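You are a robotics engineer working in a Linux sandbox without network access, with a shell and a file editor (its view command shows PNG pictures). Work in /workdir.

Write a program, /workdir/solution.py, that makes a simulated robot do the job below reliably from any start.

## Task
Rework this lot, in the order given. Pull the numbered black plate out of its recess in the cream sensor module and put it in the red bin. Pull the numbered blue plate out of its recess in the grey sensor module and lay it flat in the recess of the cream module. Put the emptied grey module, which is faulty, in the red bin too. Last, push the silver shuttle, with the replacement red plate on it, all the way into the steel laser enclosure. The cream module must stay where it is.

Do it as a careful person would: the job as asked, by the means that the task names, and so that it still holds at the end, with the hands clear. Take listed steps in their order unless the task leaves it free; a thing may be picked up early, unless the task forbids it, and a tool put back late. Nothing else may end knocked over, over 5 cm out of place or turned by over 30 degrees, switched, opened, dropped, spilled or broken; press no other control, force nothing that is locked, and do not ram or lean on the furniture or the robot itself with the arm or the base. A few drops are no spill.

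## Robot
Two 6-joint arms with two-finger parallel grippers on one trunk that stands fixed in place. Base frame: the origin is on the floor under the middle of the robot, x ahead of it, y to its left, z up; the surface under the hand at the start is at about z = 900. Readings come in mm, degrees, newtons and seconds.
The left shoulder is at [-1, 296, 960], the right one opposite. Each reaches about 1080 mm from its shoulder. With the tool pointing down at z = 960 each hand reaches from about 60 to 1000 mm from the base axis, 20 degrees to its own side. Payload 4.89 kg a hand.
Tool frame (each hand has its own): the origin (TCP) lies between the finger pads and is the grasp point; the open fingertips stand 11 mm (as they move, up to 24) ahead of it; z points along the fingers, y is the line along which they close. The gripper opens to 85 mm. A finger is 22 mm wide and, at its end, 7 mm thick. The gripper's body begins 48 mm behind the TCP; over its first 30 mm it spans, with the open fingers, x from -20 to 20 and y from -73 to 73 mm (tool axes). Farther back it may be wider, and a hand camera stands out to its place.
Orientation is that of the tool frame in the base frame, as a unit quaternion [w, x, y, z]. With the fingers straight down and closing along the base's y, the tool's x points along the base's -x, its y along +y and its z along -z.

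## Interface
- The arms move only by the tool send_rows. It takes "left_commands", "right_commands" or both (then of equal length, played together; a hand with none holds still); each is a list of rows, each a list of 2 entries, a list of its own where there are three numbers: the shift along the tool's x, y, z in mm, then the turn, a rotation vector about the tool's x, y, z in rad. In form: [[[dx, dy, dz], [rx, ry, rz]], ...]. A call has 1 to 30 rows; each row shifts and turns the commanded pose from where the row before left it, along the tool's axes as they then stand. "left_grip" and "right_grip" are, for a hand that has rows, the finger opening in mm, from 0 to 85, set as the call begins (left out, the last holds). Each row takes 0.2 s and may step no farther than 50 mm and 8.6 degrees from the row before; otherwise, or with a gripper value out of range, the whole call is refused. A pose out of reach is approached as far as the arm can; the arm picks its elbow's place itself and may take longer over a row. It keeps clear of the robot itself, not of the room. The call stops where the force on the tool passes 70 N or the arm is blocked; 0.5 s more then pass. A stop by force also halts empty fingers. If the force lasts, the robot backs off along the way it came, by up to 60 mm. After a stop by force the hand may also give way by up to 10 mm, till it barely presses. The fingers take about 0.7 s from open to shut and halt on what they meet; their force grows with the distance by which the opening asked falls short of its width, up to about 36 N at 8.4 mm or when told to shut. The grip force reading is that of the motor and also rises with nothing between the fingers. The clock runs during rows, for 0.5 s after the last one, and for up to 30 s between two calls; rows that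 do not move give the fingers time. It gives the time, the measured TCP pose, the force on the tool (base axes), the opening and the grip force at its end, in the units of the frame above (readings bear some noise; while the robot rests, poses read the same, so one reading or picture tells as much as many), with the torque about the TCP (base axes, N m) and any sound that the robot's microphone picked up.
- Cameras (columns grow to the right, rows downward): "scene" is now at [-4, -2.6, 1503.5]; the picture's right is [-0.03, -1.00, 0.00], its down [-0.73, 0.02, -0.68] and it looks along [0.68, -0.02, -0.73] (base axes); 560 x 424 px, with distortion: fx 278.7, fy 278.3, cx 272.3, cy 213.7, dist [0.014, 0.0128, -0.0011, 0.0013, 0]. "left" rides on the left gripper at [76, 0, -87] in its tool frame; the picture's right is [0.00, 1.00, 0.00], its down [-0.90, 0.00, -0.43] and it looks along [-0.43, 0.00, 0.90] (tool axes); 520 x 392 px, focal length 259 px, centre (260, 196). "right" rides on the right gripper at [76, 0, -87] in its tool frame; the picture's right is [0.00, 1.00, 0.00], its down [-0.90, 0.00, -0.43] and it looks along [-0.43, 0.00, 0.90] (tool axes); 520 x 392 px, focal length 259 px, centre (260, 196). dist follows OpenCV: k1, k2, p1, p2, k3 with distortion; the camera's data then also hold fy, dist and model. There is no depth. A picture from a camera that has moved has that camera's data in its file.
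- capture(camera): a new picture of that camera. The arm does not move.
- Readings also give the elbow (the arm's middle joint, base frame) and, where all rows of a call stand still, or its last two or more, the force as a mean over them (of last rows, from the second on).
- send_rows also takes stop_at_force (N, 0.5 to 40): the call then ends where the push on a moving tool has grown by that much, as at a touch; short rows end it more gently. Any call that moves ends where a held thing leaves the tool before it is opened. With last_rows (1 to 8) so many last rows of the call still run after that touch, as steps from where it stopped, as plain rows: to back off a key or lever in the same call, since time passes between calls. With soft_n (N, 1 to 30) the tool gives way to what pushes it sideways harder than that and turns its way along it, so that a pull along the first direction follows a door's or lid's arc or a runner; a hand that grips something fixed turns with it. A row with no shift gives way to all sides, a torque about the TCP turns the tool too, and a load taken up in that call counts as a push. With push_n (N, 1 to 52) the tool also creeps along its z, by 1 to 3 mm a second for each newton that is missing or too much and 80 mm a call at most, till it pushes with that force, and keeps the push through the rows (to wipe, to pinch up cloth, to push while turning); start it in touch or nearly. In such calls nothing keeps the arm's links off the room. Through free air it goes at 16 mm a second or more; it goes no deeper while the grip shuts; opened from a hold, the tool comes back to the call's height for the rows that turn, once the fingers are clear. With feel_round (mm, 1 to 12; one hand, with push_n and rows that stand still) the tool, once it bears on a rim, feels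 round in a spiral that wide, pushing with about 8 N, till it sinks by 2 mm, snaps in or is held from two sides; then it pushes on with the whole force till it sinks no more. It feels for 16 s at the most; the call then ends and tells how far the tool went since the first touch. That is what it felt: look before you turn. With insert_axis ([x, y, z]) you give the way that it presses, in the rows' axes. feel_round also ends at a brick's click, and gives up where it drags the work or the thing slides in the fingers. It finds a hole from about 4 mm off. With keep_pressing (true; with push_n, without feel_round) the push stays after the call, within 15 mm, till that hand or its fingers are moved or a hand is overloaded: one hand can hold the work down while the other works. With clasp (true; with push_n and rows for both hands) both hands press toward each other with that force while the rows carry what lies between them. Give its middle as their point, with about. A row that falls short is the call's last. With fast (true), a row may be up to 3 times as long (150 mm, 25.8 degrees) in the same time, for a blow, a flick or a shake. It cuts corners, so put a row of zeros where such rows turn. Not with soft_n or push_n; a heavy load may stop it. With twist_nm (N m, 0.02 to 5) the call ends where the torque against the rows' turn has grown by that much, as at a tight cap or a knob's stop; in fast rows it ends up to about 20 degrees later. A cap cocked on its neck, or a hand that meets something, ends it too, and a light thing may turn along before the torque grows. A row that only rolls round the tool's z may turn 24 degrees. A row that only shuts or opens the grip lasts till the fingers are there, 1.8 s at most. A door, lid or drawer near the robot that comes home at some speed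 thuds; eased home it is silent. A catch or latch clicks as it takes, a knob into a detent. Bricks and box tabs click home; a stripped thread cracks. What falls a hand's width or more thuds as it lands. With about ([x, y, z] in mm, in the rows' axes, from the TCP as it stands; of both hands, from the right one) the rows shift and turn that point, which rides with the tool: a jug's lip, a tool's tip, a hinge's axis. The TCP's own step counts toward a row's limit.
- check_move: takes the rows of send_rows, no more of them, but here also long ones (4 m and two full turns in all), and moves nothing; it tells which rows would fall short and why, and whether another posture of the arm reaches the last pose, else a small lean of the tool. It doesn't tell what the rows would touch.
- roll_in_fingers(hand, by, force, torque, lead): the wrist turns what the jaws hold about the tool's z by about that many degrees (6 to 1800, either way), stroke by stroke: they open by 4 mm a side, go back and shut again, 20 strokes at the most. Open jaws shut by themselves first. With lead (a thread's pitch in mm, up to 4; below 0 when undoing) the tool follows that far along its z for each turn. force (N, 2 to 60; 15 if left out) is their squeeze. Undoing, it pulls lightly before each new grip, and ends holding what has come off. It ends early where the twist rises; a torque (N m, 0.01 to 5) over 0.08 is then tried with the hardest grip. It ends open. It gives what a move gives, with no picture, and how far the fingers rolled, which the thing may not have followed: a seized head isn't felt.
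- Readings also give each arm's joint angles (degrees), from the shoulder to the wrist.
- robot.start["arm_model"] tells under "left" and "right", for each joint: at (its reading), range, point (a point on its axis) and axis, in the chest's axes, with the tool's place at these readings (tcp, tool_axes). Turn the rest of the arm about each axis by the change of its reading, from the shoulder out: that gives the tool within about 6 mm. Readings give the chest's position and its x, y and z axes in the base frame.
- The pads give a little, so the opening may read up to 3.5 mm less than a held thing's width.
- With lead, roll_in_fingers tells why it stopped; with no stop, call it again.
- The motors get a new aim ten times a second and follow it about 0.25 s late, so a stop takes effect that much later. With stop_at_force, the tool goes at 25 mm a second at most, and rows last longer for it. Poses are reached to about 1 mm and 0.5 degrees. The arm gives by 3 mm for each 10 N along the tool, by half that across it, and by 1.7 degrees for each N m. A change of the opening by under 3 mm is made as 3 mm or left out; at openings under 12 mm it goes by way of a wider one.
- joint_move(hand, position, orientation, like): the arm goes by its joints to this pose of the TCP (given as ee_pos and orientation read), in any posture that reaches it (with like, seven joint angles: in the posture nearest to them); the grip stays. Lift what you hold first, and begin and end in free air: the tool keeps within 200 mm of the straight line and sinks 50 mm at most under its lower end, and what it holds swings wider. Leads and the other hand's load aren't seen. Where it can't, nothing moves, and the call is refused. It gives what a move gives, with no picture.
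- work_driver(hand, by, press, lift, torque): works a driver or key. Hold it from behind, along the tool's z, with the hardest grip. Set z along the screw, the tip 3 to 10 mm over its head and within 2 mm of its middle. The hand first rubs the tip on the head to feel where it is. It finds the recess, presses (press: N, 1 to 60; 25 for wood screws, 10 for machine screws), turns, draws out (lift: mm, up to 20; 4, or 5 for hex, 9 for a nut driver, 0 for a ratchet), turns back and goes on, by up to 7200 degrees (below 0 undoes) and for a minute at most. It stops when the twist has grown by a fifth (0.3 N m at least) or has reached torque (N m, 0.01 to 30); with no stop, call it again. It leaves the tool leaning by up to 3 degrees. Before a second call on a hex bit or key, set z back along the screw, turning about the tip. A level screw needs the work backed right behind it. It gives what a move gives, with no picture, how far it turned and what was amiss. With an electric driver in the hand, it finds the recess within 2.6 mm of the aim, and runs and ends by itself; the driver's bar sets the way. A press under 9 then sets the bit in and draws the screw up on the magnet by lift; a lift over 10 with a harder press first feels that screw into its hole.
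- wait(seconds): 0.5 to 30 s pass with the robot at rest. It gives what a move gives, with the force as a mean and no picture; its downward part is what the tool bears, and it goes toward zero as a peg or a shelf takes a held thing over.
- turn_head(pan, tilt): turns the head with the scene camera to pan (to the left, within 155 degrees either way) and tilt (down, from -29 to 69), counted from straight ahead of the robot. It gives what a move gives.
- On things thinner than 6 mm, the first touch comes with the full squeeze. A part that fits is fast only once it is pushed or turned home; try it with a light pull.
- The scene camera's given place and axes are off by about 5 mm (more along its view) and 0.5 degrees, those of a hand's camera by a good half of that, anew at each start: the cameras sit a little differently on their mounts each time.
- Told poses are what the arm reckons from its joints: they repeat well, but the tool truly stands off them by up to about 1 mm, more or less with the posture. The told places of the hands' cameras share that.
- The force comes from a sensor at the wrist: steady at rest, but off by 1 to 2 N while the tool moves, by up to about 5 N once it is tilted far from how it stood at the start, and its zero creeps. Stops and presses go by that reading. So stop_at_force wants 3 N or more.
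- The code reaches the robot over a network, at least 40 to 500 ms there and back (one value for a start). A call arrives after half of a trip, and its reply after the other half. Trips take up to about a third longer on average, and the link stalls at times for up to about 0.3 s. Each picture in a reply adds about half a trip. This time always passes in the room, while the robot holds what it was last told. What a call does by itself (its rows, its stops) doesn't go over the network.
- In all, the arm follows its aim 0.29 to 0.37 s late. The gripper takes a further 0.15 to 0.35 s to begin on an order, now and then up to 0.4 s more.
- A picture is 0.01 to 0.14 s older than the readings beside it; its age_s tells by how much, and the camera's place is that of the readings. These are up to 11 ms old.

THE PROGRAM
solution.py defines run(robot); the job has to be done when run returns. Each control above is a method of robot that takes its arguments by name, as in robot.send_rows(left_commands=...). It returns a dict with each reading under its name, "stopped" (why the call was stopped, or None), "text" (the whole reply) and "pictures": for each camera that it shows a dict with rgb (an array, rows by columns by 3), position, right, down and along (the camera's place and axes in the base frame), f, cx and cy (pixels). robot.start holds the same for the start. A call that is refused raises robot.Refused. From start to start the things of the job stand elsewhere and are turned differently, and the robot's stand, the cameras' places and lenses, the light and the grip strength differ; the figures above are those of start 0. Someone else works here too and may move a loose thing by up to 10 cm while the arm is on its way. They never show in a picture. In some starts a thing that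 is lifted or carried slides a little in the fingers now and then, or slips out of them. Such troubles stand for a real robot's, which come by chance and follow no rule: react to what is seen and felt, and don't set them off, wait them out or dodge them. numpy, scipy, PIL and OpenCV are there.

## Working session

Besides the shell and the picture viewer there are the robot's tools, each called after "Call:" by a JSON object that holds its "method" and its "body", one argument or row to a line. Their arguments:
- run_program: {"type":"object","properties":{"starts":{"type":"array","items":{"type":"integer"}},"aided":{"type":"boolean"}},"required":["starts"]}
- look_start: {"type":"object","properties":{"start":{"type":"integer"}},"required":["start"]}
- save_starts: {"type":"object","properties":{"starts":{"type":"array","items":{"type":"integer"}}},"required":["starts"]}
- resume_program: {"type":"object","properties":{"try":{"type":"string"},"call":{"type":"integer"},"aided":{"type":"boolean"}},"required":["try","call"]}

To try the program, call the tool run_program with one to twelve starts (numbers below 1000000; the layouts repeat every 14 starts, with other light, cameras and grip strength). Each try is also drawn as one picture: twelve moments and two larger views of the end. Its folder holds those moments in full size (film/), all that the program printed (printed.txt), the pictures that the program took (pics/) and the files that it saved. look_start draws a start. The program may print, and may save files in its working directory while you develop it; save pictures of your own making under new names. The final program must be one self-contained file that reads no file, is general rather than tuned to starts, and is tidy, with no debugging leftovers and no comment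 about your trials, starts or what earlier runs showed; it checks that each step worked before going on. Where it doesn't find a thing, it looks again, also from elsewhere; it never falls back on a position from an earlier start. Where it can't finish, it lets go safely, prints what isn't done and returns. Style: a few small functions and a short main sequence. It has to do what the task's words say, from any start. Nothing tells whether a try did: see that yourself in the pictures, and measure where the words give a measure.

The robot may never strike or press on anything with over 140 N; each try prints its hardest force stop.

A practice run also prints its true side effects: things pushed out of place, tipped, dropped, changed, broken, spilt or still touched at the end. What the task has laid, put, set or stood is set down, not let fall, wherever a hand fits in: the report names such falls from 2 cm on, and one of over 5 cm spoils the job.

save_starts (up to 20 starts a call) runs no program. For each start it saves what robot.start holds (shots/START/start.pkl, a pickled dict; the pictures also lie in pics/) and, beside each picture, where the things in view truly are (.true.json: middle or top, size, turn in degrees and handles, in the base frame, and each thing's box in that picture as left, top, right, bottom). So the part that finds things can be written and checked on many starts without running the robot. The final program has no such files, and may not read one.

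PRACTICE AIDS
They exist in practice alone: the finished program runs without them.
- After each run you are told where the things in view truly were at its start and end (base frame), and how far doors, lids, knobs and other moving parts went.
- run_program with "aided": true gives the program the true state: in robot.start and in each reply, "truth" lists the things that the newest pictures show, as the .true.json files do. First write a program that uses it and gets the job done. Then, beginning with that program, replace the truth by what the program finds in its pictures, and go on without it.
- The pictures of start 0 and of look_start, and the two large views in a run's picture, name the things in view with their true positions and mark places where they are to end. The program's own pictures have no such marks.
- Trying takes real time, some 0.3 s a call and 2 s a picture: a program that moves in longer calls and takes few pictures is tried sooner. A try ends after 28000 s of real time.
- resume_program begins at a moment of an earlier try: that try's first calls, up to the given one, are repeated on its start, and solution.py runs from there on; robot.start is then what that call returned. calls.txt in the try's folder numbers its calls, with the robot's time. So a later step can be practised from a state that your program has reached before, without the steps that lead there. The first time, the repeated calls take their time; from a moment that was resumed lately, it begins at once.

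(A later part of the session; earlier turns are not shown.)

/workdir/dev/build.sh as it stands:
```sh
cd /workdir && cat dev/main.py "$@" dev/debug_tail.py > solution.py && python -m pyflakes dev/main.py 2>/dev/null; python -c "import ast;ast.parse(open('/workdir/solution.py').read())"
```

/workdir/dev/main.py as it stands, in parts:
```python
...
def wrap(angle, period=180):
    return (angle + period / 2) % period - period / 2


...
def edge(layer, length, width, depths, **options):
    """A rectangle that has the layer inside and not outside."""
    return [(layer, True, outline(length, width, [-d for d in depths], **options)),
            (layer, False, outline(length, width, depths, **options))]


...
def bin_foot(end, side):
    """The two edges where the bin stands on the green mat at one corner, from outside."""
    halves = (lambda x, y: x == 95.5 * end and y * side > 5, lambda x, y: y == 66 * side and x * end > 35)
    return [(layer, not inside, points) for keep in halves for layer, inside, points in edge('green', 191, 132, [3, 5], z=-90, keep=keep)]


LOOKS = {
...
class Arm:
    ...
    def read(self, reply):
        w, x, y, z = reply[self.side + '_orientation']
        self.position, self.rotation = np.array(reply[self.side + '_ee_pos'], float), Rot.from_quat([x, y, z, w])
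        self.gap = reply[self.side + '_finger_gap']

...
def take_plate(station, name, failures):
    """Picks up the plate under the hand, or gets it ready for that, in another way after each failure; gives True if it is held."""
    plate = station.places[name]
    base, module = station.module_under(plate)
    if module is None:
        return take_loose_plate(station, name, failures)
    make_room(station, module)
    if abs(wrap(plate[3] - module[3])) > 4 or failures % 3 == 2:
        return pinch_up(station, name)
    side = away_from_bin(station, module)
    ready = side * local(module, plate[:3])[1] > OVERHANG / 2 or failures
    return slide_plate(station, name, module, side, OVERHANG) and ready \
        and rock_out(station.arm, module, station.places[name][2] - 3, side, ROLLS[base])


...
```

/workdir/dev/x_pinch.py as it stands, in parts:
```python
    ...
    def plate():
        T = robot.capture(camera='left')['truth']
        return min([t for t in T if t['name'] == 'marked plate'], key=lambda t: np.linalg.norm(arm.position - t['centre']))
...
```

Call:
{"method": "resume_program", "body": {
  "try": "045_start170",
  "call": 131,
  "aided": true
}}

```text
start 170: the program ran to its end; ended at 268 s after 34 calls; force stops 0; side effects: none; picture: runs/047_start170/film.png
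truly, at the start (base frame, mm): marked plate middle [425.0, 251.0, 923.0], turned -90.0 degrees; reject bin middle [727.0, 149.0, 945.0], turned 176.0 degrees; marked plate middle [590.0, 30.0, 925.0], turned -90.0 degrees; recess of the cream module top [425.0, 251.0, 922.0], turned -90.0 degrees; sensor module middle [590.0, 30.0, 913.0], turned -90.0 degrees; marking shuttle middle [611.0, -234.0, 948.0], slid to 150.0 (shut 0.0, open 150.0); sensor module middle [425.0, 251.0, 911.0], turned -90.0 degrees; laser shutter middle [614.0, -331.0, 1098.0], slid to 99.2 (shut 0.0, open 100.0); left lid screw of the cream module middle [425.0, 315.0, 928.0], turned to 0.0 degrees (shut 0.0, open 1800.0); right lid screw of the cream module middle [425.0, 187.0, 928.0], turned to 0.0 degrees (shut 0.0, open 1800.0); blank plate middle [610.0, -270.0, 955.0], turned -90.0 degrees; blue slotted tray middle [597.0, 567.0, 930.0], turned -90.0 degrees
truly, at the end (base frame, mm): marked plate middle [727.0, 152.0, 905.0], turned -4.0 degrees; reject bin middle [727.0, 149.0, 945.0], turned 176.0 degrees; marked plate middle [425.0, 251.0, 923.0], turned -90.0 degrees; recess of the cream module top [424.0, 251.0, 922.0], turned -90.0 degrees; sensor module middle [724.0, 139.0, 934.0], turned -94.0 degrees; marking shuttle middle [611.0, -234.0, 948.0], slid to 150.0 (shut 0.0, open 150.0); sensor module middle [424.0, 251.0, 911.0], turned -90.0 degrees; right lid screw of the grey module middle [704.0, 76.0, 934.0], turned to 0.0 degrees (shut 0.0, open 1800.0); left lid screw of the grey module middle [712.0, 204.0, 934.0], turned to 0.0 degrees (shut 0.0, open 1800.0); electric screwdriver middle [875.0, -19.0, 1102.0], turned -90.0 degrees; screwdriver cord middle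 [1038.0, -86.0, 1226.0]; blank plate middle [610.0, -270.0, 955.0], turned -90.0 degrees; laser shutter middle [614.0, -331.0, 1098.0], slid to 99.2 (shut 0.0, open 100.0)
truly, parts that move: marking shuttle slides from 0 (shut) to 150 (open) mm: 150 at the start, 150 to 150 on the way, 150 at the end; laser shutter slides from 0 (shut) to 100 (open) mm: 99.2 at the start, 99.2 to 99.2 on the way, 99.2 at the end; left lid screw of the cream module turns from 0 (shut) to 1800 (open) degrees: 0 at the start, 0 to 0 on the way, 0 at the end; right lid screw of the cream module turns from 0 (shut) to 1800 (open) degrees: 0 at the start, 0 to 0 on the way, 0 at the end; right lid screw of the grey module turns from 0 (shut) to 1800 (open) degrees: 0 at the start, 0 to 0 on the way, 0 at the end; left lid screw of the grey module turns from 0 (shut) to 1800 (open) degrees: 0 at the start, 0 to 0 on the way, 0 at the end
```

```bash
cd /workdir && cut -c1-170 runs/047_start170/log.txt
```

```text
 210.5   #0 fit bin [726.4 151.8 989.8 266.2   0.0   0.0] score 0.71 0.68 err [-0.6  2.8 -0.2] yaw 0.2 tilt 0
 213.2   #1 fit grey module None score 0.36 0.25 
 213.2   #1 fit grey module [673.3  14.7 955.3 169.0   0.0   0.0] score 0.87 0.81 0.46 0.40 err [-0.7  2.7 14.8] yaw -0.0 tilt 90
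 216.1   #2 fit grey module [672.5  14.2 955.6 169.3   0.0   0.0] score 0.92 0.44 err [-1.5  2.2 15.1] yaw 0.3 tilt 90
 216.1 lies_in_bin grey module
 216.1 lies_in_bin -> False
 216.1 take_module grey module 0
 216.1 push_clear grey module 0
 226.2     stop touch  [758.2  -7.7 924.5] gap 0.0 F [-0.2, 1.1, -0.4]
 230.9 push_clear -> True
 230.9 take_module -> False
 236.1   #3 fit bin [726.3 148.5 989.8 266.2   0.0   0.0] score 0.73 0.70 err [-0.7 -0.5 -0.2] yaw 0.2 tilt 0
 239.6   #4 fit grey module None score 0.89 0.46 
 239.6   #4 fit grey module [597.2  29.3 956.1 169.1   0.0   0.0] score 0.89 0.89 0.89 0.75 err [-1.8  1.3 15.6] yaw 0.1 tilt 90
 239.6 lies_in_bin grey module
 239.6 lies_in_bin -> False
 239.6 take_module grey module 0
 239.6 push_clear grey module 0
 239.6 push_clear -> False
 244.9   #5 fit grey module [596.4  29.3 956.9 168.7   0.0   0.0] score 0.92 0.44 err [-2.6  1.3 16.4] yaw -0.3 tilt 90
 248.9     hold True gap 24.1 tip 936.1
 248.9 take_module -> True
 248.9 put_in_bin grey module
 248.9 beside_bin grey module
 252.1   #6 foot 0.99 [-1.4  1.2  0.0  0.1] hand [ 701.0  -27.3 1044.6]
 252.1   #6 fit grey module [ 694.0  -27.8 1031.5   -4.1   16.4    2.6] score 0.74 0.74 0.42 0.42 err [-9.0  1.2  6.0] yaw -1.1 tilt 89
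 261.3     stop touch  [725.9 141.3 970.1] gap 24.1 F [0.2, 0.1, 0.8]
 266.2   #7 fit bin [726.6 151.4 989.8 266.3   0.0   0.0] score 0.72 0.68 err [-0.4  2.4 -0.2] yaw 0.3 tilt 0
 267.6   #8 fit grey module None score 0.89 0.45 
 267.6   #8 fit grey module [725.1 139.9 963.9 -93.9   0.0   0.0] score 0.88 0.57 0.51 0.47 err [ 1.1  0.9 16.4] yaw 0.1 tilt 90
 267.6 lies_in_bin grey module
 267.6 lies_in_bin -> True
```

```bash
cd /workdir && python - <<'EOF'
import glob,re,numpy as np
for f in sorted(glob.glob('runs/*/log.txt')):
    L=open(f).read().split('\n'); thing=None; b=None
    for i,l in enumerate(L):
        m=re.search(r'fit bin \[(.*?)\]',l)
        if m: b=np.array(m.group(1).split(),float)
        m=re.search(r'(put_in_bin|lay_in_recess) (black plate|grey module|blue plate)',l)
        if m: thing=m.group(2)
        if 'left the tool' in l and b is not None:
            p=np.array(re.search(r'\[(.*?)\] gap',l).group(1).split(),float)
            if p[2]>985: print(f.split('/')[1],l[:7],thing,p,'dist to bin',round(np.linalg.norm(p[:2]-b[:2])))
EOF
```

```text
Traceback (most recent call last):
  File "<stdin>", line 10, in <module>
ValueError: could not convert string to float: "'heard:"
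```

```bash
cd /workdir && python - <<'EOF'
import glob,re,numpy as np
for f in sorted(glob.glob('runs/*/log.txt')):
    L=open(f).read().split('\n'); thing=None; b=None
    for i,l in enumerate(L):
        m=re.search(r'fit bin \[(.*?)\]',l)
        if m: b=np.array(m.group(1).split(),float)
        m=re.search(r'(put_in_bin|lay_in_recess) (black plate|grey module|blue plate)',l)
        if m: thing=m.group(2)
        if 'left the tool' in l and b is not None:
            p=np.array(re.search(r'\[([-\d. ]*?)\] gap',l).group(1).split(),float)
            if p[2]>985: print(f.split('/')[1],l[:7],thing,p,'dist to bin',round(np.linalg.norm(p[:2]-b[:2])))
EOF
```

```text
013_start6   68.6  black plate [ 692.2  243.2 1045.6] dist to bin 106
016_start6  160.2  grey module [ 640.   -19.3 1044.7] dist to bin 327
019_start111  596.5  black plate [ 527.7  250.3 1044.4] dist to bin 140
021_start101  164.2  black plate [ 615.2  151.7 1043.7] dist to bin 159
021_start104  293.2  black plate [ 557.5  114.9 1045.2] dist to bin 288
025_start115  159.6  blue plate [ 590.1   30.8 1041.6] dist to bin 221
025_start115  203.3  blue plate [ 441.2   11.  1041.3] dist to bin 365
025_start115  230.3  blue plate [424.9 252.3 998.7] dist to bin 378
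025_start121  167.3  grey module [ 590.4   31.3 1043.6] dist to bin 234
025_start122   68.8  black plate [ 618.3  236.6 1044.9] dist to bin 122
025_start123  112.5  black plate [ 425.1  201.1 1045. ] dist to bin 335
025_start123  210.4  blue plate [ 500.2  100.1 1044.3] dist to bin 220
025_start123  328.6  grey module [ 594.   -21.2 1008.1] dist to bin 255
027_start124  362.2  black plate [ 712.2  260.4 1044.7] dist to bin 46
027_start124  986.1  grey module [ 743.3  283.2 1043.5] dist to bin 8
034_start142  236.1  None [ 519.   143.2 1004. ] dist to bin 208
036_start149   80.6  None [ 462.2  187.6 1045.1] dist to bin 184
036_start151  269.9  None [ 508.5  280.5 1045.2] dist to bin 276
036_start153  392.0  None [ 565.7   88.9 1045.5] dist to bin 175
040_start152  254.1  black plate [ 623.4  300.5 1029.8] dist to bin 154
040_start163  499.9  black plate [ 671.5  256.7 1007.9] dist to bin 3
041_start1002  128.4  black plate [621.7 237.3 994.6] dist to bin 4
041_start1011  196.4  black plate [ 774.7  168.7 1033.4] dist to bin 34
045_start170  207.0  grey module [ 711.6   54.3 1045.6] dist to bin 97
```

```bash
cd /workdir && cat dev/x_stress.py; cat dev/short.py
```

```text
TRIES = 36
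_rng = np.random.default_rng()
_drops = {'black plate': 3, 'blue plate': 3, 'grey module': 2}
_plan = {}
_move0 = Arm.move
def _move(arm, position, rotation=None, **k):
    if not (arm.loaded and _plan):
        return _move0(arm, position, rotation, **k)
    st = _plan['station']
    pts = [arm.position.copy()] + ([np.array(k['via'], float)] if k.get('via') is not None else []) + [np.array(position, float)]
    for a, b in zip(pts, pts[1:]):
        for f in np.linspace(0, 1, int(apart(a, b) / 3) + 1)[1:]:
            p = a + f * (b - a); _plan['left'] -= 3
            if _plan['left'] < 0 or (np.abs(local(st.places['bin'], p))[:2] - [99, 70]).max() < 40 and _plan['bin']:
                rot = arm.rotation * Rot.from_rotvec((arm.rotation.inv() * (rotation or arm.aim[1])).as_rotvec() * f) * Rot.from_euler('Z', _rng.normal() * 4, degrees=True)
                name = _plan['name']; _plan.clear(); _drops[name] -= 1
                _move0(arm, p, rot, step=30, via=a if a is not pts[0] else None)
                arm.loaded = False; arm.grip(70)
                _P('=== DROPPED', name, p, 'from cream', (p - st.places['cream module'][:3])[:2])
                raise Slipped
    return _move0(arm, position, rotation, **k)
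Arm.move = _move
def _dropping(put, goal):
    def g(station, name):
        _plan.clear()
        if _drops[name] > 0:
            d = apart(station.arm.position, station.places[goal])
            left = _rng.uniform(0, max(d - 130, 60)) if goal == 'bin' else _rng.choice([_rng.uniform(0, d), d - _rng.uniform(30, 110)])
            _plan.update(station=station, name=name, left=left, bin=goal == 'bin')
        try: return put(station, name)
        finally: _plan.clear()
    g.__name__ = put.__name__
    return g
put_in_bin = _dropping(put_in_bin, 'bin'); lay_in_recess = _dropping(lay_in_recess, 'cream module')
def push_shuttle(station): pass
import sys,re
for run in sys.argv[1:]:
    print('##',run);out=[];lastfit={};binp=None
    for l in open(f'/workdir/runs/{run}/log.txt'):
        l=re.sub(' +',' ',l.strip()).replace('[ ','[');m=re.match(r'([0-9.]+) (.*)',l)
        if not m: out.append(l[:150]);continue
        t,x=int(float(m.group(1))),m.group(2)
        f=re.match(r'#(\d+) fit (.*?) \[(.*?)\] score ([0-9.]+)(.*)',x)
        if f:
            p=[round(float(v)) for v in f.group(3).split()];tl=re.search(r'tilt (\d+)',f.group(5))
            if f.group(2)=='bin':
                if binp is None or abs(p[0]-binp[0])+abs(p[1]-binp[1])>5: out.append(f'{t} BIN {p[0]},{p[1]},{p[3]}');binp=p
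                continue
            e=re.search(r'err \[(.*?)\]',f.group(5));e=[round(float(v)) for v in e.group(1).split()] if e else [0,0,0]
            lastfit[f.group(2)]=f"#{f.group(1)} {p[:4] if abs(p[4])+abs(p[5])<5 else p} s{f.group(4)}"+(f" T{tl.group(1)}" if tl and int(tl.group(1))>2 else '')+(f' ERR{e}' if max(map(abs,e))>5 else '');continue
        a=re.match(r'(lies_in_bin|lies_in_recess) (.* (plate|module))$',x)
        if a: out.append(f'{t} AT {a.group(2)[:5]} {lastfit.get(a.group(2))}');continue
        if re.match(r'(push_clear|take_module|slide_bin) -> True|(pinch_up|rock_out|slide_plate) -> False|lies_in_\w+ -> True',x): out[-1]+=' | '+x.replace(' -> True','').replace(' -> False','=F');continue
        h=re.match(r'hold (\w+) gap (\S+) tip (\S+)',x)
        if h: out[-1]+=f' | h{h.group(2)}'+('' if h.group(1)=='True' else '!'+h.group(3));continue
        h=re.match(r'pinch_up \w+ plate (\S+)$',x)
        if h: out[-1]+=f' | pitched';continue
        h=re.match(r'push_flat \w+ plate .*(True|False)$',x)
        if h: kind=h.group(1);continue
        if x=='push_flat -> True': out[-1]+=' | '+('edge' if kind=='True' else 'face');continue
        if 'DROPPED' in x: out[-1]+=' | DROP '+re.sub(r'\.\d','',re.search(r'\[.*?\]',x).group(0));continue
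        if 'left the tool' in x: out[-1]+=' | SLIP '+re.sub(r'\.\d','',re.findall(r'\[[-0-9. ]+\]',x)[0]);continue
        if ' foot ' in x: out[-1]+=' | foot '+x.split()[2];continue
        if x.startswith('stop') and 'touch' not in x: out[-1]+=' | '+x[:130];continue
        if 'RAISED' in x and 'Slipped' not in x or x.startswith(('withdraw','push_shuttle')): out.append(f'{t} {x}')
    print('\n'.join(out))
```

```bash
cd /workdir && python - <<'EOF'
p='dev/main.py'; s=open(p).read()
def rep(a,b,n=1):
    global s
    assert s.count(a)==n,(a,s.count(a))
    s=s.replace(a,b)
rep('''    if abs(wrap(plate[3] - module[3])) > 4 or failures % 3 == 2:
''','''    if failures % 3 == 2 or failures % 3 == 0 and abs(wrap(plate[3] - module[3])) > 4:
''')
rep('''    return [(layer, not inside, points) for keep in halves for layer, inside, points in edge('green', 191, 132, [3, 5], z=-90, keep=keep)]
''','''    return [(layer, not inside, points) for keep in halves
            for layer, inside, points in edge('green', 191, 132, [3, 5], z=-90, keep=keep)]
''')
open(p,'w').write(s)
EOF
sh dev/build.sh dev/x_stress.py
```

```text
(no output)
```

Call:
{"method": "run_program", "body": {
  "starts": [175,176,177,181,172,180],
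  "aided": true
}}

```text
start 175: the program ran to its end; ended at 1323 s after 566 calls; force stops 0; side effects: marked was dropped, not set down; module was dropped, not set down; marked plate was let fall 10 cm into its place; sensor module was let fall 11 cm into its place; picture: runs/048_start175/film.png
truly, at the start (base frame, mm): marked plate middle [475.0, 301.0, 923.0], turned -90.0 degrees; reject bin middle [702.0, 280.0, 945.0], turned 167.0 degrees; marked plate middle [640.0, 80.0, 925.0], turned -90.0 degrees; recess of the cream module top [475.0, 301.0, 922.0], turned -90.0 degrees; sensor module middle [640.0, 80.0, 913.0], turned -90.0 degrees; marking shuttle middle [661.0, -184.0, 948.0], slid to 150.0 (shut 0.0, open 150.0); sensor module middle [475.0, 301.0, 911.0], turned -90.0 degrees; laser shutter middle [664.0, -281.0, 1098.0], slid to 99.2 (shut 0.0, open 100.0); right lid screw of the cream module middle [475.0, 237.0, 928.0], turned to 0.0 degrees (shut 0.0, open 1800.0); blank plate middle [660.0, -220.0, 955.0], turned -90.0 degrees
truly, at the end (base frame, mm): marked plate middle [701.0, 254.0, 905.0], turned -5.0 degrees; reject bin middle [712.0, 281.0, 945.0], turned 168.0 degrees; marked plate middle [474.0, 302.0, 923.0], turned -90.0 degrees; recess of the cream module top [473.0, 301.0, 922.0], turned -90.0 degrees; sensor module middle [664.0, 138.0, 959.0], turned -102.0 degrees; marking shuttle middle [661.0, -184.0, 948.0], slid to 150.0 (shut 0.0, open 150.0); sensor module middle [473.0, 301.0, 911.0], turned -90.0 degrees; left lid screw of the grey module middle [671.0, 171.0, 1016.0], turned to 0.0 degrees (shut 0.0, open 1800.0); right lid screw of the cream module middle [473.0, 237.0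, 928.0], turned to 0.0 degrees (shut 0.0, open 1800.0); right lid screw of the grey module middle [652.0, 82.0, 926.0], turned to 0.0 degrees (shut 0.0, open 1800.0); left lid screw of the cream module middle [474.0, 365.0, 928.0], turned to 0.0 degrees (shut 0.0, open 1800.0); laser shutter middle [664.0, -281.0, 1098.0], slid to 99.2 (shut 0.0, open 100.0)
truly, parts that move: marking shuttle slides from 0 (shut) to 150 (open) mm: 150 at the start, 150 to 150 on the way, 150 at the end; laser shutter slides from 0 (shut) to 100 (open) mm: 99.2 at the start, 99.2 to 99.2 on the way, 99.2 at the end; right lid screw of the cream module turns from 0 (shut) to 1800 (open) degrees: 0 at the start, 0 to 0 on the way, 0 at the end; left lid screw of the cream module turns from 0 (shut) to 1800 (open) degrees: 0 at the start, 0 to 0 on the way, 0 at the end; left lid screw of the grey module turns from 0 (shut) to 1800 (open) degrees: 0 at the start, 0 to 0 on the way, 0 at the end; right lid screw of the grey module turns from 0 (shut) to 1800 (open) degrees: 0 at the start, 0 to 0 on the way, 0 at the end
The blue plate seems to lie in the recess with its number down.
Stopped: the grey module was not found. Not done: grey module into the bin; shuttle into the enclosure.

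start 176: the program ran to its end; ended at 1171 s after 492 calls; force stops 0; side effects: none; picture: runs/048_start176/film.png
truly, at the start (base frame, mm): marked plate middle [425.0, 251.0, 923.0], turned -90.0 degrees; reject bin middle [619.0, 240.0, 945.0], turned -41.0 degrees; marked plate middle [590.0, 30.0, 925.0], turned -90.0 degrees; recess of the cream module top [425.0, 251.0, 922.0], turned -90.0 degrees; sensor module middle [590.0, 30.0, 913.0], turned -90.0 degrees; marking shuttle middle [611.0, -234.0, 948.0], slid to 150.0 (shut 0.0, open 150.0); sensor module middle [425.0, 251.0, 911.0], turned -90.0 degrees; laser shutter middle [614.0, -331.0, 1098.0], slid to 99.2 (shut 0.0, open 100.0); blank plate middle [610.0, -270.0, 955.0], turned -90.0 degrees
truly, at the end (base frame, mm): marked plate middle [657.0, 235.0, 905.0], turned -38.0 degrees; reject bin middle [658.0, 235.0, 945.0], turned -38.0 degrees; marked plate middle [423.0, 251.0, 923.0], turned -90.0 degrees; recess of the cream module top [423.0, 249.0, 922.0], turned -90.0 degrees; sensor module middle [659.0, 236.0, 920.0], turned 51.0 degrees; marking shuttle middle [611.0, -234.0, 948.0], slid to 150.0 (shut 0.0, open 150.0); sensor module middle [423.0, 249.0, 911.0], turned -90.0 degrees; left lid screw of the grey module middle [619.0, 187.0, 937.0], turned to 0.0 degrees (shut 0.0, open 1800.0); right lid screw of the grey module middle [699.0, 286.0, 937.0], turned to 0.0 degrees (shut 0.0, open 1800.0); laser shutter middle [614.0, -331.0, 1098.0], slid to 99.2 (shut 0.0, open 100.0); electric screwdriver middle [875.0, -19.0, 1102.0], turned -90.0 degrees
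truly, parts that move: marking shuttle slides from 0 (shut) to 150 (open) mm: 150 at the start, 150 to 150 on the way, 150 at the end; laser shutter slides from 0 (shut) to 100 (open) mm: 99.2 at the start, 99.2 to 99.2 on the way, 99.2 at the end; right lid screw of the cream module turns from 0 (shut) to 1800 (open) degrees: 0 at the start, 0 to 0 on the way, 0 at the end; left lid screw of the cream module turns from 0 (shut) to 1800 (open) degrees: 0 at the start, 0 to 0 on the way, 0 at the end; left lid screw of the grey module turns from 0 (shut) to 1800 (open) degrees: 0 at the start, 0 to 0 on the way, 0 at the end; right lid screw of the grey module turns from 0 (shut) to 1800 (open) degrees: 0 at the start, 0 to 0 on the way, 0 at the end

start 177: the program ran to its end; ended at 913 s after 474 calls; force stops 0; side effects: reject bin was pushed out of place; picture: runs/048_start177/film.png
truly, at the start (base frame, mm): marked plate middle [425.0, 251.0, 923.0], turned -90.0 degrees; reject bin middle [633.0, 259.0, 945.0], turned -103.0 degrees; marked plate middle [590.0, 30.0, 925.0], turned -90.0 degrees; recess of the cream module top [425.0, 251.0, 922.0], turned -90.0 degrees; sensor module middle [590.0, 30.0, 913.0], turned -90.0 degrees; marking shuttle middle [611.0, -234.0, 948.0], slid to 150.0 (shut 0.0, open 150.0); sensor module middle [425.0, 251.0, 911.0], turned -90.0 degrees; laser shutter middle [614.0, -331.0, 1098.0], slid to 99.2 (shut 0.0, open 100.0); blank plate middle [610.0, -270.0, 955.0], turned -90.0 degrees
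truly, at the end (base frame, mm): marked plate middle [630.0, 200.0, 905.0], turned 72.0 degrees; reject bin middle [631.0, 199.0, 945.0], turned -108.0 degrees; marked plate middle [425.0, 251.0, 923.0], turned -90.0 degrees; recess of the cream module top [425.0, 251.0, 922.0], turned -90.0 degrees; sensor module middle [631.0, 200.0, 920.0], turned -19.0 degrees; marking shuttle middle [611.0, -234.0, 948.0], slid to 150.0 (shut 0.0, open 150.0); sensor module middle [425.0, 251.0, 911.0], turned -90.0 degrees; left lid screw of the grey module middle [570.0, 220.0, 937.0], turned to 0.0 degrees (shut 0.0, open 1800.0); right lid screw of the grey module middle [692.0, 179.0, 937.0], turned to 0.0 degrees (shut 0.0, open 1800.0); laser shutter middle [614.0, -331.0, 1098.0], slid to 99.2 (shut 0.0, open 100.0); electric screwdriver middle [875.0, -19.0, 1102.0], turned -90.0 degrees
truly, parts that move: marking shuttle slides from 0 (shut) to 150 (open) mm: 150 at the start, 150 to 150 on the way, 150 at the end; laser shutter slides from 0 (shut) to 100 (open) mm: 99.2 at the start, 99.2 to 99.2 on the way, 99.2 at the end; right lid screw of the cream module turns from 0 (shut) to 1800 (open) degrees: 0 at the start, 0 to 0 on the way, 0 at the end; left lid screw of the cream module turns from 0 (shut) to 1800 (open) degrees: 0 at the start, 0 to 0.1 on the way, 0.1 at the end; left lid screw of the grey module turns from 0 (shut) to 1800 (open) degrees: 0 at the start, 0 to 0 on the way, 0 at the end; right lid screw of the grey module turns from 0 (shut) to 1800 (open) degrees: 0 at the start, 0 to 0 on the way, 0 at the end

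start 181: the program ran to its end; ended at 667 s after 322 calls; force stops 0; side effects: none; picture: runs/048_start181/film.png
truly, at the start (base frame, mm): marked plate middle [475.0, 251.0, 923.0], turned -90.0 degrees; reject bin middle [641.0, 247.0, 945.0], turned 71.0 degrees; marked plate middle [640.0, 30.0, 925.0], turned -90.0 degrees; recess of the cream module top [475.0, 251.0, 922.0], turned -90.0 degrees; sensor module middle [640.0, 30.0, 913.0], turned -90.0 degrees; marking shuttle middle [661.0, -234.0, 948.0], slid to 150.0 (shut 0.0, open 150.0); sensor module middle [475.0, 251.0, 911.0], turned -90.0 degrees; laser shutter middle [664.0, -331.0, 1098.0], slid to 99.2 (shut 0.0, open 100.0); blank plate middle [660.0, -270.0, 955.0], turned -90.0 degrees
truly, at the end (base frame, mm): marked plate middle [553.0, 349.0, 901.0], turned -96.0 degrees; reject bin middle [686.0, 255.0, 945.0], turned 69.0 degrees; marked plate middle [640.0, 30.0, 925.0], turned -90.0 degrees; recess of the cream module top [475.0, 251.0, 922.0], turned -90.0 degrees; sensor module middle [640.0, 30.0, 913.0], turned -90.0 degrees; marking shuttle middle [661.0, -234.0, 948.0], slid to 150.0 (shut 0.0, open 150.0); sensor module middle [475.0, 251.0, 911.0], turned -90.0 degrees; right lid screw of the cream module middle [475.0, 187.0, 928.0], turned to 0.0 degrees (shut 0.0, open 1800.0); left lid screw of the grey module middle [640.0, 94.0, 930.0], turned to 0.0 degrees (shut 0.0, open 1800.0); left lid screw of the cream module middle [475.0, 315.0, 928.0], turned to 0.0 degrees (shut 0.0, open 1800.0)
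truly, parts that move: marking shuttle slides from 0 (shut) to 150 (open) mm: 150 at the start, 150 to 150 on the way, 150 at the end; laser shutter slides from 0 (shut) to 100 (open) mm: 99.2 at the start, 99.2 to 99.2 on the way, 99.2 at the end; left lid screw of the cream module turns from 0 (shut) to 1800 (open) degrees: 0 at the start, 0 to 0 on the way, 0 at the end; right lid screw of the cream module turns from 0 (shut) to 1800 (open) degrees: 0 at the start, 0 to 0 on the way, 0 at the end; left lid screw of the grey module turns from 0 (shut) to 1800 (open) degrees: 0 at the start, 0 to 0 on the way, 0 at the end; right lid screw of the grey module turns from 0 (shut) to 1800 (open) degrees: 0 at the start, 0 to 0 on the way, 0 at the end
Stopped: the black plate could not be put in its place. Not done: black plate into the bin; blue plate into the cream module; grey module into the bin; shuttle into the enclosure.

start 172: the program ran to its end; ended at 836 s after 432 calls; force stops 0; side effects: none; picture: runs/048_start172/film.png
truly, at the start (base frame, mm): marked plate middle [425.0, 251.0, 923.0], turned -90.0 degrees; reject bin middle [737.0, 283.0, 945.0], turned -80.0 degrees; marked plate middle [590.0, 30.0, 925.0], turned -90.0 degrees; recess of the cream module top [425.0, 251.0, 922.0], turned -90.0 degrees; sensor module middle [590.0, 30.0, 913.0], turned -90.0 degrees; marking shuttle middle [611.0, -234.0, 948.0], slid to 150.0 (shut 0.0, open 150.0); sensor module middle [425.0, 251.0, 911.0], turned -90.0 degrees; laser shutter middle [614.0, -331.0, 1098.0], slid to 99.2 (shut 0.0, open 100.0); blank plate middle [610.0, -270.0, 955.0], turned -90.0 degrees
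truly, at the end (base frame, mm): marked plate middle [735.0, 283.0, 905.0], turned -80.0 degrees; reject bin middle [737.0, 283.0, 945.0], turned -80.0 degrees; marked plate middle [423.0, 253.0, 923.0], turned -90.0 degrees; recess of the cream module top [424.0, 251.0, 922.0], turned -90.0 degrees; sensor module middle [737.0, 283.0, 920.0], turned 10.0 degrees; marking shuttle middle [611.0, -234.0, 948.0], slid to 150.0 (shut 0.0, open 150.0); sensor module middle [424.0, 251.0, 911.0], turned -90.0 degrees; left lid screw of the grey module middle [674.0, 272.0, 937.0], turned to 0.0 degrees (shut 0.0, open 1800.0); laser shutter middle [614.0, -331.0, 1098.0], slid to 99.2 (shut 0.0, open 100.0); electric screwdriver middle [875.0, -19.0, 1102.0], turned -90.0 degrees
truly, parts that move: marking shuttle slides from 0 (shut) to 150 (open) mm: 150 at the start, 150 to 150 on the way, 150 at the end; laser shutter slides from 0 (shut) to 100 (open) mm: 99.2 at the start, 99.2 to 99.2 on the way, 99.2 at the end; right lid screw of the cream module turns from 0 (shut) to 1800 (open) degrees: 0 at the start, 0 to 0 on the way, 0 at the end; left lid screw of the cream module turns from 0 (shut) to 1800 (open) degrees: 0 at the start, 0 to 0 on the way, 0 at the end; left lid screw of the grey module turns from 0 (shut) to 1800 (open) degrees: 0 at the start, 0 to 0 on the way, 0 at the end; right lid screw of the grey module turns from 0 (shut) to 1800 (open) degrees: 0 at the start, 0 to 0 on the way, 0 at the end
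The blue plate seems to lie in the recess with its number down.

start 180: the program ran to its end; ended at 1005 s after 419 calls; force stops 0; side effects: module was dropped, not set down; sensor module was let fall 6 cm into its place; picture: runs/048_start180/film.png
truly, at the start (base frame, mm): marked plate middle [475.0, 251.0, 923.0], turned -90.0 degrees; reject bin middle [752.0, 286.0, 945.0], turned 133.0 degrees; marked plate middle [640.0, 30.0, 925.0], turned -90.0 degrees; recess of the cream module top [475.0, 251.0, 922.0], turned -90.0 degrees; sensor module middle [640.0, 30.0, 913.0], turned -90.0 degrees; marking shuttle middle [661.0, -234.0, 948.0], slid to 150.0 (shut 0.0, open 150.0); sensor module middle [475.0, 251.0, 911.0], turned -90.0 degrees; laser shutter middle [664.0, -331.0, 1098.0], slid to 99.2 (shut 0.0, open 100.0); right lid screw of the cream module middle [475.0, 187.0, 928.0], turned to 0.0 degrees (shut 0.0, open 1800.0); blank plate middle [660.0, -270.0, 955.0], turned -90.0 degrees
truly, at the end (base frame, mm): marked plate middle [754.0, 284.0, 905.0], turned -45.0 degrees; reject bin middle [755.0, 284.0, 945.0], turned 135.0 degrees; marked plate middle [475.0, 252.0, 923.0], turned -90.0 degrees; recess of the cream module top [474.0, 251.0, 922.0], turned -90.0 degrees; sensor module middle [642.0, 193.0, 961.0], turned 45.0 degrees; marking shuttle middle [661.0, -234.0, 948.0], slid to 150.0 (shut 0.0, open 150.0); sensor module middle [474.0, 251.0, 911.0], turned -90.0 degrees; right lid screw of the grey module middle [664.0, 215.0, 1019.0], turned to 0.0 degrees (shut 0.0, open 1800.0); left lid screw of the grey module middle [603.0, 154.0, 925.0], turned to 0.0 degrees (shut 0.0, open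 1800.0)
truly, parts that move: marking shuttle slides from 0 (shut) to 150 (open) mm: 150 at the start, 150 to 150 on the way, 150 at the end; laser shutter slides from 0 (shut) to 100 (open) mm: 99.2 at the start, 99.2 to 99.2 on the way, 99.2 at the end; right lid screw of the cream module turns from 0 (shut) to 1800 (open) degrees: 0 at the start, 0 to 0 on the way, 0 at the end; left lid screw of the cream module turns from 0 (shut) to 1800 (open) degrees: 0 at the start, 0 to 0 on the way, 0 at the end; left lid screw of the grey module turns from 0 (shut) to 1800 (open) degrees: 0 at the start, 0 to 0 on the way, 0 at the end; right lid screw of the grey module turns from 0 (shut) to 1800 (open) degrees: 0 at the start, 0 to 0 on the way, 0 at the end; right screw shank of the grey module slides from 0 (shut) to 4 (open) mm: 0 at the start, 0 to 0 on the way, 0 at the end
Stopped: the grey module was not found. Not done: grey module into the bin; shuttle into the enclosure.
```

```bash
cd /workdir && python dev/short.py $(ls runs | grep ^048) | cut -c1-200
```

```text
## 048_start172
33 BIN 735,284,10
37 AT black #5 [424, 251, 925, 90] s0.48
58 AT black #9 [415, 252, 924, -90] s0.49 | rock_out=F
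82 AT black #12 [423, 252, 924, -90] s0.46
104 AT black #16 [417, 252, 924, -91] s0.45 | rock_out=F
128 AT black #19 [424, 253, 925, -90] s0.47
149 AT black #23 [416, 253, 924, -90] s0.50 | rock_out=F
173 AT black #26 [419, 252, 924, -90] s0.47 | rock_out=F
204 AT black #30 [418, 253, 925, -90] s0.46 | h50.0 | DROP [441 253 974]
232 AT black #32 [442, 256, 925, -89] s0.46 | h50.0 | DROP [506 260 974]
261 AT black #34 [506, 262, 901, 94] s0.43 | push_clear
286 AT black #36 [514, 200, 902, 94] s0.43 | push_clear
310 AT black #38 [516, 168, 901, 94] s0.43 | h50.0 | DROP [547 238 974]
340 AT black #40 [547, 239, 901, -82] s0.41 | h50.0 | foot 0.84
378 AT black #43 [734, 283, 905, -80] s0.39 | lies_in_bin
389 AT blue  #46 [589, 30, 927, 90] s0.45
412 AT blue  #50 [581, 31, 927, -90] s0.48 | rock_out=F
437 AT blue  #53 [584, 30, 927, -90] s0.48 | h50.0 | DROP [463 198 973]
479 AT blue  #58 [482, 203, 911, -94, 0, -20] s0.36 T20 | edge
512 AT blue  #61 [497, 202, 904, -90, 1, -4] s0.36 | push_clear
541 AT blue  #63 [497, 70, 903, -90] s0.43 | h50.0 | DROP [443 201 973]
576 AT blue  #66 [471, 210, 915, 94, 1, 31] s0.88 T31 | edge
610 AT blue  #69 [496, 210, 903, 90] s0.41 | push_clear
639 AT blue  #71 [499, 69, 903, 90] s0.43 | h50.0 | DROP [462 155 973]
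674 AT blue  #74 [508, 154, 903, 79] s0.95 T180 | push_clear
700 AT blue  #76 [518, 206, 903, 79] s0.94 T180 | h50.0
736 AT blue  #79 [423, 251, 917, -90, -5, 2] s0.91 T180 ERR[-1, -1, -8] | lies_in_recess
763 AT grey  #84 [589, 31, 929, -90] s0.71 | h54.1 | take_module | DROP [598 38 984]
786 AT grey  #87 [600, 39, 929, -80] s0.71 | h54.1 | take_module | DROP [656 82 984]
807 AT grey  #90 [657, 84, 929, 3] s0.67 | h54.1 | take_module | foot 1.0
832 AT grey  #94 [736, 284, 936, 10] s0.65 | lies_in_bin
832 push_shuttle
832 withdraw
## 048_start175
36 BIN 702,281,257
45 AT black #6 [476, 302, 924, 90] s0.68
69 AT black #10 [467, 302, 925, -90] s0.65 | rock_out=F
94 AT black #13 [475, 301, 924, 90] s0.60
127 AT black #18 [467, 303, 925, -90] s0.67 | rock_out=F
154 AT black #21 [475, 302, 924, -90] s0.65
177 AT black #25 [468, 302, 924, -90] s0.66 | h49.9 | DROP [532 336 973]
211 AT black #28 [534, 340, 912, -90, 2, -22] s0.50 T20 | edge
239 AT black #30 [544, 340, 907, -92, 0, -11] s0.54 T11 | edge
268 AT black #32 [550, 340, 902, -89] s0.49 | push_clear
299 AT black #34 [566, 160, 901, -90] s0.58 | h49.9 | DROP [566 175 1045]
330 AT black #36 [568, 173, 901, -98] s0.56 | h49.9 | DROP [567 174 1044]
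362 AT black #38 [568, 172, 901, -93] s0.64 | h49.9 | foot 1.0 | SLIP [707 283 1002]
405 AT black #42 [693, 255, 905, 174] s0.50 | lies_in_bin
417 AT blue  #45 [641, 81, 926, 90] s0.59
441 AT blue  #49 [633, 82, 927, -90] s0.62 | rock_out=F
467 AT blue  #52 [640, 82, 926, -90] s0.59
499 AT blue  #57 [635, 82, 927, -90] s0.66 | rock_out=F
525 AT blue  #60 [640, 82, 927, -90] s0.61
549 AT blue  #64 [633, 82, 927, -90] s0.64 | h49.9 | DROP [491 266 973]
589 AT blue  #68 [523, 265, 914, 94, 1, 30] s0.48 T31 | edge
615 AT blue  #70 [523, 265, 915, 94, 0, 31] s0.48 T31 | face
649 AT blue  #72 [523, 265, 915, 94, 0, 30] s0.48 T30 | pinch_up=F
669 AT blue  #74 [523, 265, 915, 94, 0, 31] s0.48 T30 | pinch_up=F
687 AT blue  #76 [524, 265, 915, 94, 0, 30] s0.47 T30 | edge
713 AT blue  #78 [524, 265, 915, 94, 0, 30] s0.47 T30 | face
744 AT blue  #80 [524, 265, 915, 94, 0, 30] s0.50 T30 | pinch_up=F
764 AT blue  #82 [523, 265, 915, 94, 0, 30] s0.47 T30 | pinch_up=F
784 AT blue  #84 [523, 265, 916, 94, -1, 31] s0.47 T30 | edge
810 AT blue  #86 [524, 265, 914, 94, 0, 30] s0.48 T30 | face
840 AT blue  #88 [524, 265, 914, 94, 0, 30] s0.46 T30 | pinch_up=F
860 AT blue  #90 [524, 265, 915, 94, -1, 30] s0.47 T30 | pinch_up=F
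880 AT blue  #92 [524, 265, 914, 94, 1, 30] s0.48 T30 | edge
906 AT blue  #94 [524, 265, 915, 94, 0, 30] s0.47 T30 | face
943 AT blue  #97 [542, 266, 910, 92, 0, 16] s0.49 T17 | edge
971 BIN 710,282,258
974 AT blue  #99 [548, 266, 902, 90] s0.50 | push_clear
1005 AT blue  #101 [548, 125, 902, 90] s0.57 | h49.9 | DROP [514 207 974]
1040 AT blue  #103 [520, 203, 917, -86, -1, -46] s0.86 T48 | edge
1077 AT blue  #106 [538, 204, 910, 93, -8, 0] s0.52 T8 | push_clear
1105 AT blue  #108 [543, 123, 903, 93] s0.58 | h49.9 | DROP [508 213 973]
1143 AT blue  #111 [560, 213, 902, 84] s0.96 T180 | push_clear
1171 AT blue  #113 [551, 120, 902, 84] s0.96 T180 | h49.9
1211 AT blue  #116 [475, 303, 919, -89, -4, 2] s0.94 T180 | lies_in_recess
1226 AT grey  #119 [641, 82, 928, -90] s0.77 | h54.0 | take_module | foot 1.0 | DROP [664 114 1044]
1255 AT grey  #123 [665, 116, 927, -108] s0.64 | h54.0 | take_module | foot 0.99 | DROP [666 128 1045]
1318 withdraw
## 048_start176
34 BIN 618,238,48
42 AT black #6 [424, 251, 924, 90] s0.64
79 AT black #11 [418, 251, 923, -91] s0.66 | rock_out=F
118 AT black #15 [422, 251, 923, -91] s0.62 | rock_out=F
166 AT black #20 [422, 253, 924, -91] s0.67 | h49.9 | DROP [458 285 973]
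209 AT black #23 [462, 286, 921, -56, 15, -14] s0.57 T20 | edge
234 AT black #25 [466, 287, 920, -60, 14, -14] s0.58 T19 | face
262 AT black #28 [486, 282, 915, -60, 16, 0] s0.52 T15
283 BIN 641,238,49 | slide_bin
292 AT black #32 [486, 282, 915, -60, 15, 0] s0.54 T15 | edge
320 AT black #34 [492, 274, 914, -60, 14, 0] s0.56 T14
340 BIN 656,237,50 | slide_bin
349 AT black #38 [492, 274, 914, -60, 14, 0] s0.54 T14 | edge
377 AT black #40 [502, 267, 909, -61, 8, 1] s0.55 T8 | edge
405 AT black #42 [502, 265, 908, -61, 9, 0] s0.56 T8 | edge
432 AT black #44 [505, 261, 908, -61, 8, 1] s0.56 T8 | push_clear
461 AT black #47 [517, 269, 905, -60, 3, -2] s0.57 T5 | h49.9 | DROP [515 292 1044]
493 AT black #49 [515, 293, 907, 31, 4, 3] s0.60 T5 | push_clear
520 AT black #52 [503, 300, 906, 54, 4, 5] s0.61 T6 | push_clear
545 AT black #54 [509, 294, 906, 45, 4, 3] s0.65 T5 | h49.9 | foot 0.74 | DROP [542 284 1032]
586 AT black #58 [526, 276, 905, -37, 3, -2] s0.57 T5 | h49.9 | foot 0.85
633 AT black #61 [656, 235, 904, -39] s0.49 | lies_in_bin
647 AT blue  #64 [590, 30, 925, 90] s0.63
683 AT blue  #69 [583, 30, 925, -91] s0.65 | h49.9 | DROP [485 146 972]
722 AT blue  #72 [490, 147, 904, 83, 2, 7] s0.52 T11 | push_clear
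754 AT blue  #74 [487, 64, 902, 88] s0.57 | h49.9 | DROP [441 199 972]
796 AT blue  #77 [476, 206, 910, 90, 1, 23] s0.48 T24 | edge
833 AT blue  #80 [495, 207, 906, 89, 0, 11] s0.54 T11 | edge
862 AT blue  #82 [497, 207, 902, 89] s0.55 | pinch_up=F
884 AT blue  #84 [497, 207, 901, 89] s0.52 | push_clear
919 AT blue  #86 [502, 56, 902, 95] s0.59 | h49.9 | DROP [481 107 972]
958 AT blue  #89 [499, 107, 902, -103] s0.55 | push_clear
989 AT blue  #91 [489, 58, 901, -102] s0.59 | h49.9
1033 AT blue  #94 [423, 251, 925, -90] s0.58 | lies_in_recess
1059 AT grey  #98 [590, 31, 926, -91] s0.76 | h53.8 | take_module | DROP [542 94 984]
1085 AT grey  #101 [544, 95, 926, -54] s0.77 | h54.2 | take_module | foot 1.0 | DROP [552 122 1043]
1113 AT grey  #106 [567, 100, 959, 52] s0.58 T21 ERR[4, -1, 8]
1126 AT grey  #109 [567, 100, 959, 52] s0.59 T21 ERR[4, -1, 8] | h54.2 | take_module | foot 1.0
1166 AT grey  #114 [658, 236, 934, 50] s0.73 | lies_in_bin
1166 push_shuttle
1166 withdraw
## 048_start177
36 BIN 631,260,347
39 AT black #5 [425, 251, 924, 90] s0.46
67 AT black #10 [416, 252, 925, -90] s0.46 | h50.0 | DROP [438 274 973]
110 AT black #15 [440, 275, 929, -96, 0, -11] s0.45 T12 | edge
133 AT black #17 [441, 275, 929, -97, 0, -11] s0.45 T12 | face
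163 AT black #20 [473, 269, 917, 88, -2, 31] s0.91 T30 | edge
190 AT black #23 [490, 270, 908, 82, 2, 11] s0.36 T10
209 BIN 669,261,347 | slide_bin
217 AT black #27 [490, 269, 908, 82, 1, 11] s0.39 T10 | face
242 BIN 632,199,342
251 AT black #31 [504, 267, 902, 88] s0.40 | push_clear
278 AT black #34 [520, 321, 901, 84] s0.41 | push_clear
301 AT black #36 [521, 333, 902, 84] s0.40 | h50.0 | DROP [529 332 1044]
332 AT black #39 [508, 299, 900, 80] s0.90 T180 | push_clear
357 AT black #41 [518, 342, 900, 80] s0.88 | h50.0 | DROP [532 341 1044]
391 AT black #44 [531, 320, 902, 51] s0.43 | push_clear
416 AT black #47 [540, 330, 901, 51] s0.41 | push_clear
440 AT black #50 [541, 330, 901, 51] s0.42 | h50.0 | foot 0.96
481 AT black #53 [630, 200, 906, -108] s0.39 | lies_in_bin
489 AT blue  #55 [591, 30, 927, 90] s0.44
510 AT blue  #59 [582, 30, 928, -90] s0.45 | rock_out=F
535 AT blue  #62 [591, 31, 927, -90] s0.42
563 AT blue  #67 [584, 30, 928, -90] s0.45 | h50.0 | DROP [438 133 973]
598 AT blue  #71 [491, 113, 904, 82] s0.37 | push_clear
617 AT blue  #73 [491, 113, 904, 82] s0.38 | pinch_up=F
636 AT blue  #75 [491, 112, 903, 82] s0.36 | push_clear
660 AT blue  #77 [490, 83, 904, 85] s0.40 | push_clear
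684 AT blue  #79 [489, 74, 904, 85] s0.94 | h50.0 | DROP [426 185 973]
714 AT blue  #81 [427, 189, 937, 96, 14, -2] s0.46 T13 | pitched | h50.0 | DROP [426 220 973]
744 AT blue  #83 [426, 221, 930, -89, -6, -2] s0.42 T5 | slide_plate=F | h50.0
816 AT blue  #91 [427, 249, 926, -90] s0.43 | lies_in_recess
843 AT grey  #96 [591, 31, 929, -90] s0.69 | h54.1 | take_module | DROP [569 49 985]
864 AT grey  #99 [571, 50, 930, -23] s0.71 | h54.1 | take_module | DROP [556 61 985]
882 AT grey  #102 [558, 62, 929, -20] s0.70 | h54.1 | take_module | foot 1.0
909 AT grey  #106 [631, 200, 936, -18] s0.65 | lies_in_bin
909 push_shuttle
909 withdraw
## 048_start180
38 BIN 751,285,223
48 AT black #6 [475, 252, 924, 90] s0.66
75 AT black #10 [466, 252, 924, -90] s0.64 | h49.9 | DROP [554 207 973]
113 AT black #13 [556, 209, 902, 99] s0.52 | push_clear
143 AT black #15 [567, 158, 901, 100] s0.52 | h49.9 | DROP [576 159 975]
179 AT black #17 [577, 160, 901, -69] s0.52 | h49.9 | DROP [598 166 975]
214 AT black #19 [599, 168, 901, -66] s0.52 | h49.9 | foot 0.65
260 AT black #22 [751, 287, 905, -46] s0.53 | lies_in_bin
271 AT blue  #24 [641, 30, 927, 90] s0.59
308 AT blue  #29 [632, 31, 927, -90] s0.66 | rock_out=F
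338 AT blue  #32 [642, 31, 927, -89] s0.57
368 AT blue  #36 [632, 30, 927, -90] s0.62 | rock_out=F
398 AT blue  #39 [639, 30, 927, -89] s0.62
435 AT blue  #44 [634, 29, 927, -89] s0.62 | rock_out=F
465 AT blue  #47 [640, 30, 927, -89] s0.63
493 AT blue  #51 [633, 30, 927, -89] s0.62 | h49.9 | DROP [635 37 973]
533 AT blue  #54 [635, 38, 931, -95, 4, 1] s0.61 T4 | h49.9 | DROP [499 220 973]
572 AT blue  #57 [523, 224, 915, 93, 0, 30] s0.49 T30 | edge
612 AT blue  #60 [554, 226, 903, 88] s0.54 | push_clear
644 AT blue  #62 [563, 319, 903, 88] s0.52 | push_clear
673 AT blue  #64 [567, 342, 903, 87] s0.55 | h49.9 | DROP [512 287 974]
714 AT blue  #67 [529, 290, 912, -90, 0, -23] s0.48 T24 | edge
753 AT blue  #70 [548, 289, 902, 90] s0.50 | push_clear
789 AT blue  #73 [555, 200, 903, 88] s0.54 | push_clear
821 AT blue  #75 [561, 130, 902, 88] s0.64 | push_clear
853 AT blue  #77 [560, 68, 903, 88] s0.54 | h49.9
893 BIN 755,283,225
898 AT blue  #80 [476, 252, 924, -90] s0.57 | lies_in_recess
917 AT grey  #83 [642, 30, 928, -89] s0.76 | h53.9 | take_module | DROP [622 150 985]
944 AT grey  #86 [623, 151, 928, -49] s0.76 | h53.9 | take_module | foot 0.96 | DROP [644 190 1044]
1000 withdraw
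## 048_start181
29 BIN 640,248,161
32 AT black #4 [475, 251, 925, 90] s0.67
50 BIN 668,250,161 | slide_bin
72 AT black #11 [466, 250, 924, -90] s0.63 | h50.0 | DROP [495 294 973]
108 AT black #16 [536, 267, 909, 82, 0, 18] s0.53 T17
125 BIN 678,250,162 | slide_bin
130 AT black #19 [537, 268, 909, 82, 0, 18] s0.50 T17 | face
154 AT black #22 [548, 266, 907, 84, 1, 10] s0.55 T9 | edge
176 AT black #24 [548, 266, 908, 84, 1, 11] s0.52 T9 | face
199 AT black #26 [549, 266, 907, 84, 0, 12] s0.51 T11 | push_clear
220 BIN 684,256,159
224 AT black #28 [553, 350, 901, 84] s0.54 | pinch_up=F
239 AT black #30 [553, 350, 901, 84] s0.54 | pinch_up=F
254 AT black #32 [553, 350, 901, 84] s0.55 | pinch_up=F
269 AT black #34 [553, 350, 901, 84] s0.56 | pinch_up=F
284 AT black #36 [553, 349, 901, 84] s0.52 | pinch_up=F
299 AT black #38 [553, 350, 901, 84] s0.53 | pinch_up=F
315 AT black #40 [553, 350, 901, 84] s0.53 | pinch_up=F
330 AT black #42 [553, 350, 901, 84] s0.53 | pinch_up=F
345 AT black #44 [553, 350, 901, 84] s0.52 | pinch_up=F
361 AT black #46 [553, 350, 901, 84] s0.51 | pinch_up=F
375 AT black #48 [553, 350, 901, 84] s0.53 | pinch_up=F
391 AT black #50 [553, 350, 902, 84] s0.54 | pinch_up=F
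406 AT black #52 [553, 350, 901, 84] s0.57 | pinch_up=F
421 AT black #54 [553, 350, 901, 84] s0.52 | pinch_up=F
436 AT black #56 [553, 350, 901, 84] s0.54 | pinch_up=F
452 AT black #58 [554, 350, 902, 84, 1, 4] s0.50 | pinch_up=F
467 AT black #60 [553, 350, 902, 84] s0.56 | pinch_up=F
482 AT black #62 [553, 350, 901, 84] s0.50 | pinch_up=F
497 AT black #64 [553, 350, 901, 84] s0.59 | pinch_up=F
512 AT black #66 [553, 350, 901, 84] s0.57 | pinch_up=F
527 AT black #68 [553, 350, 901, 84] s0.55 | pinch_up=F
542 AT black #70 [553, 350, 902, 84] s0.54 | pinch_up=F
558 AT black #72 [553, 350, 901, 84] s0.52 | pinch_up=F
573 AT black #74 [553, 350, 901, 84] s0.55 | pinch_up=F
588 AT black #76 [553, 350, 901, 84] s0.52 | pinch_up=F
604 AT black #78 [553, 350, 901, 84] s0.57 | pinch_up=F
618 AT black #80 [553, 349, 901, 84] s0.54 | pinch_up=F
634 AT black #82 [553, 350, 901, 84] s0.52 | pinch_up=F
649 AT black #84 [553, 350, 901, 84] s0.57 | pinch_up=F
664 AT black #86 [553, 350, 902, 84] s0.52
664 withdraw
```

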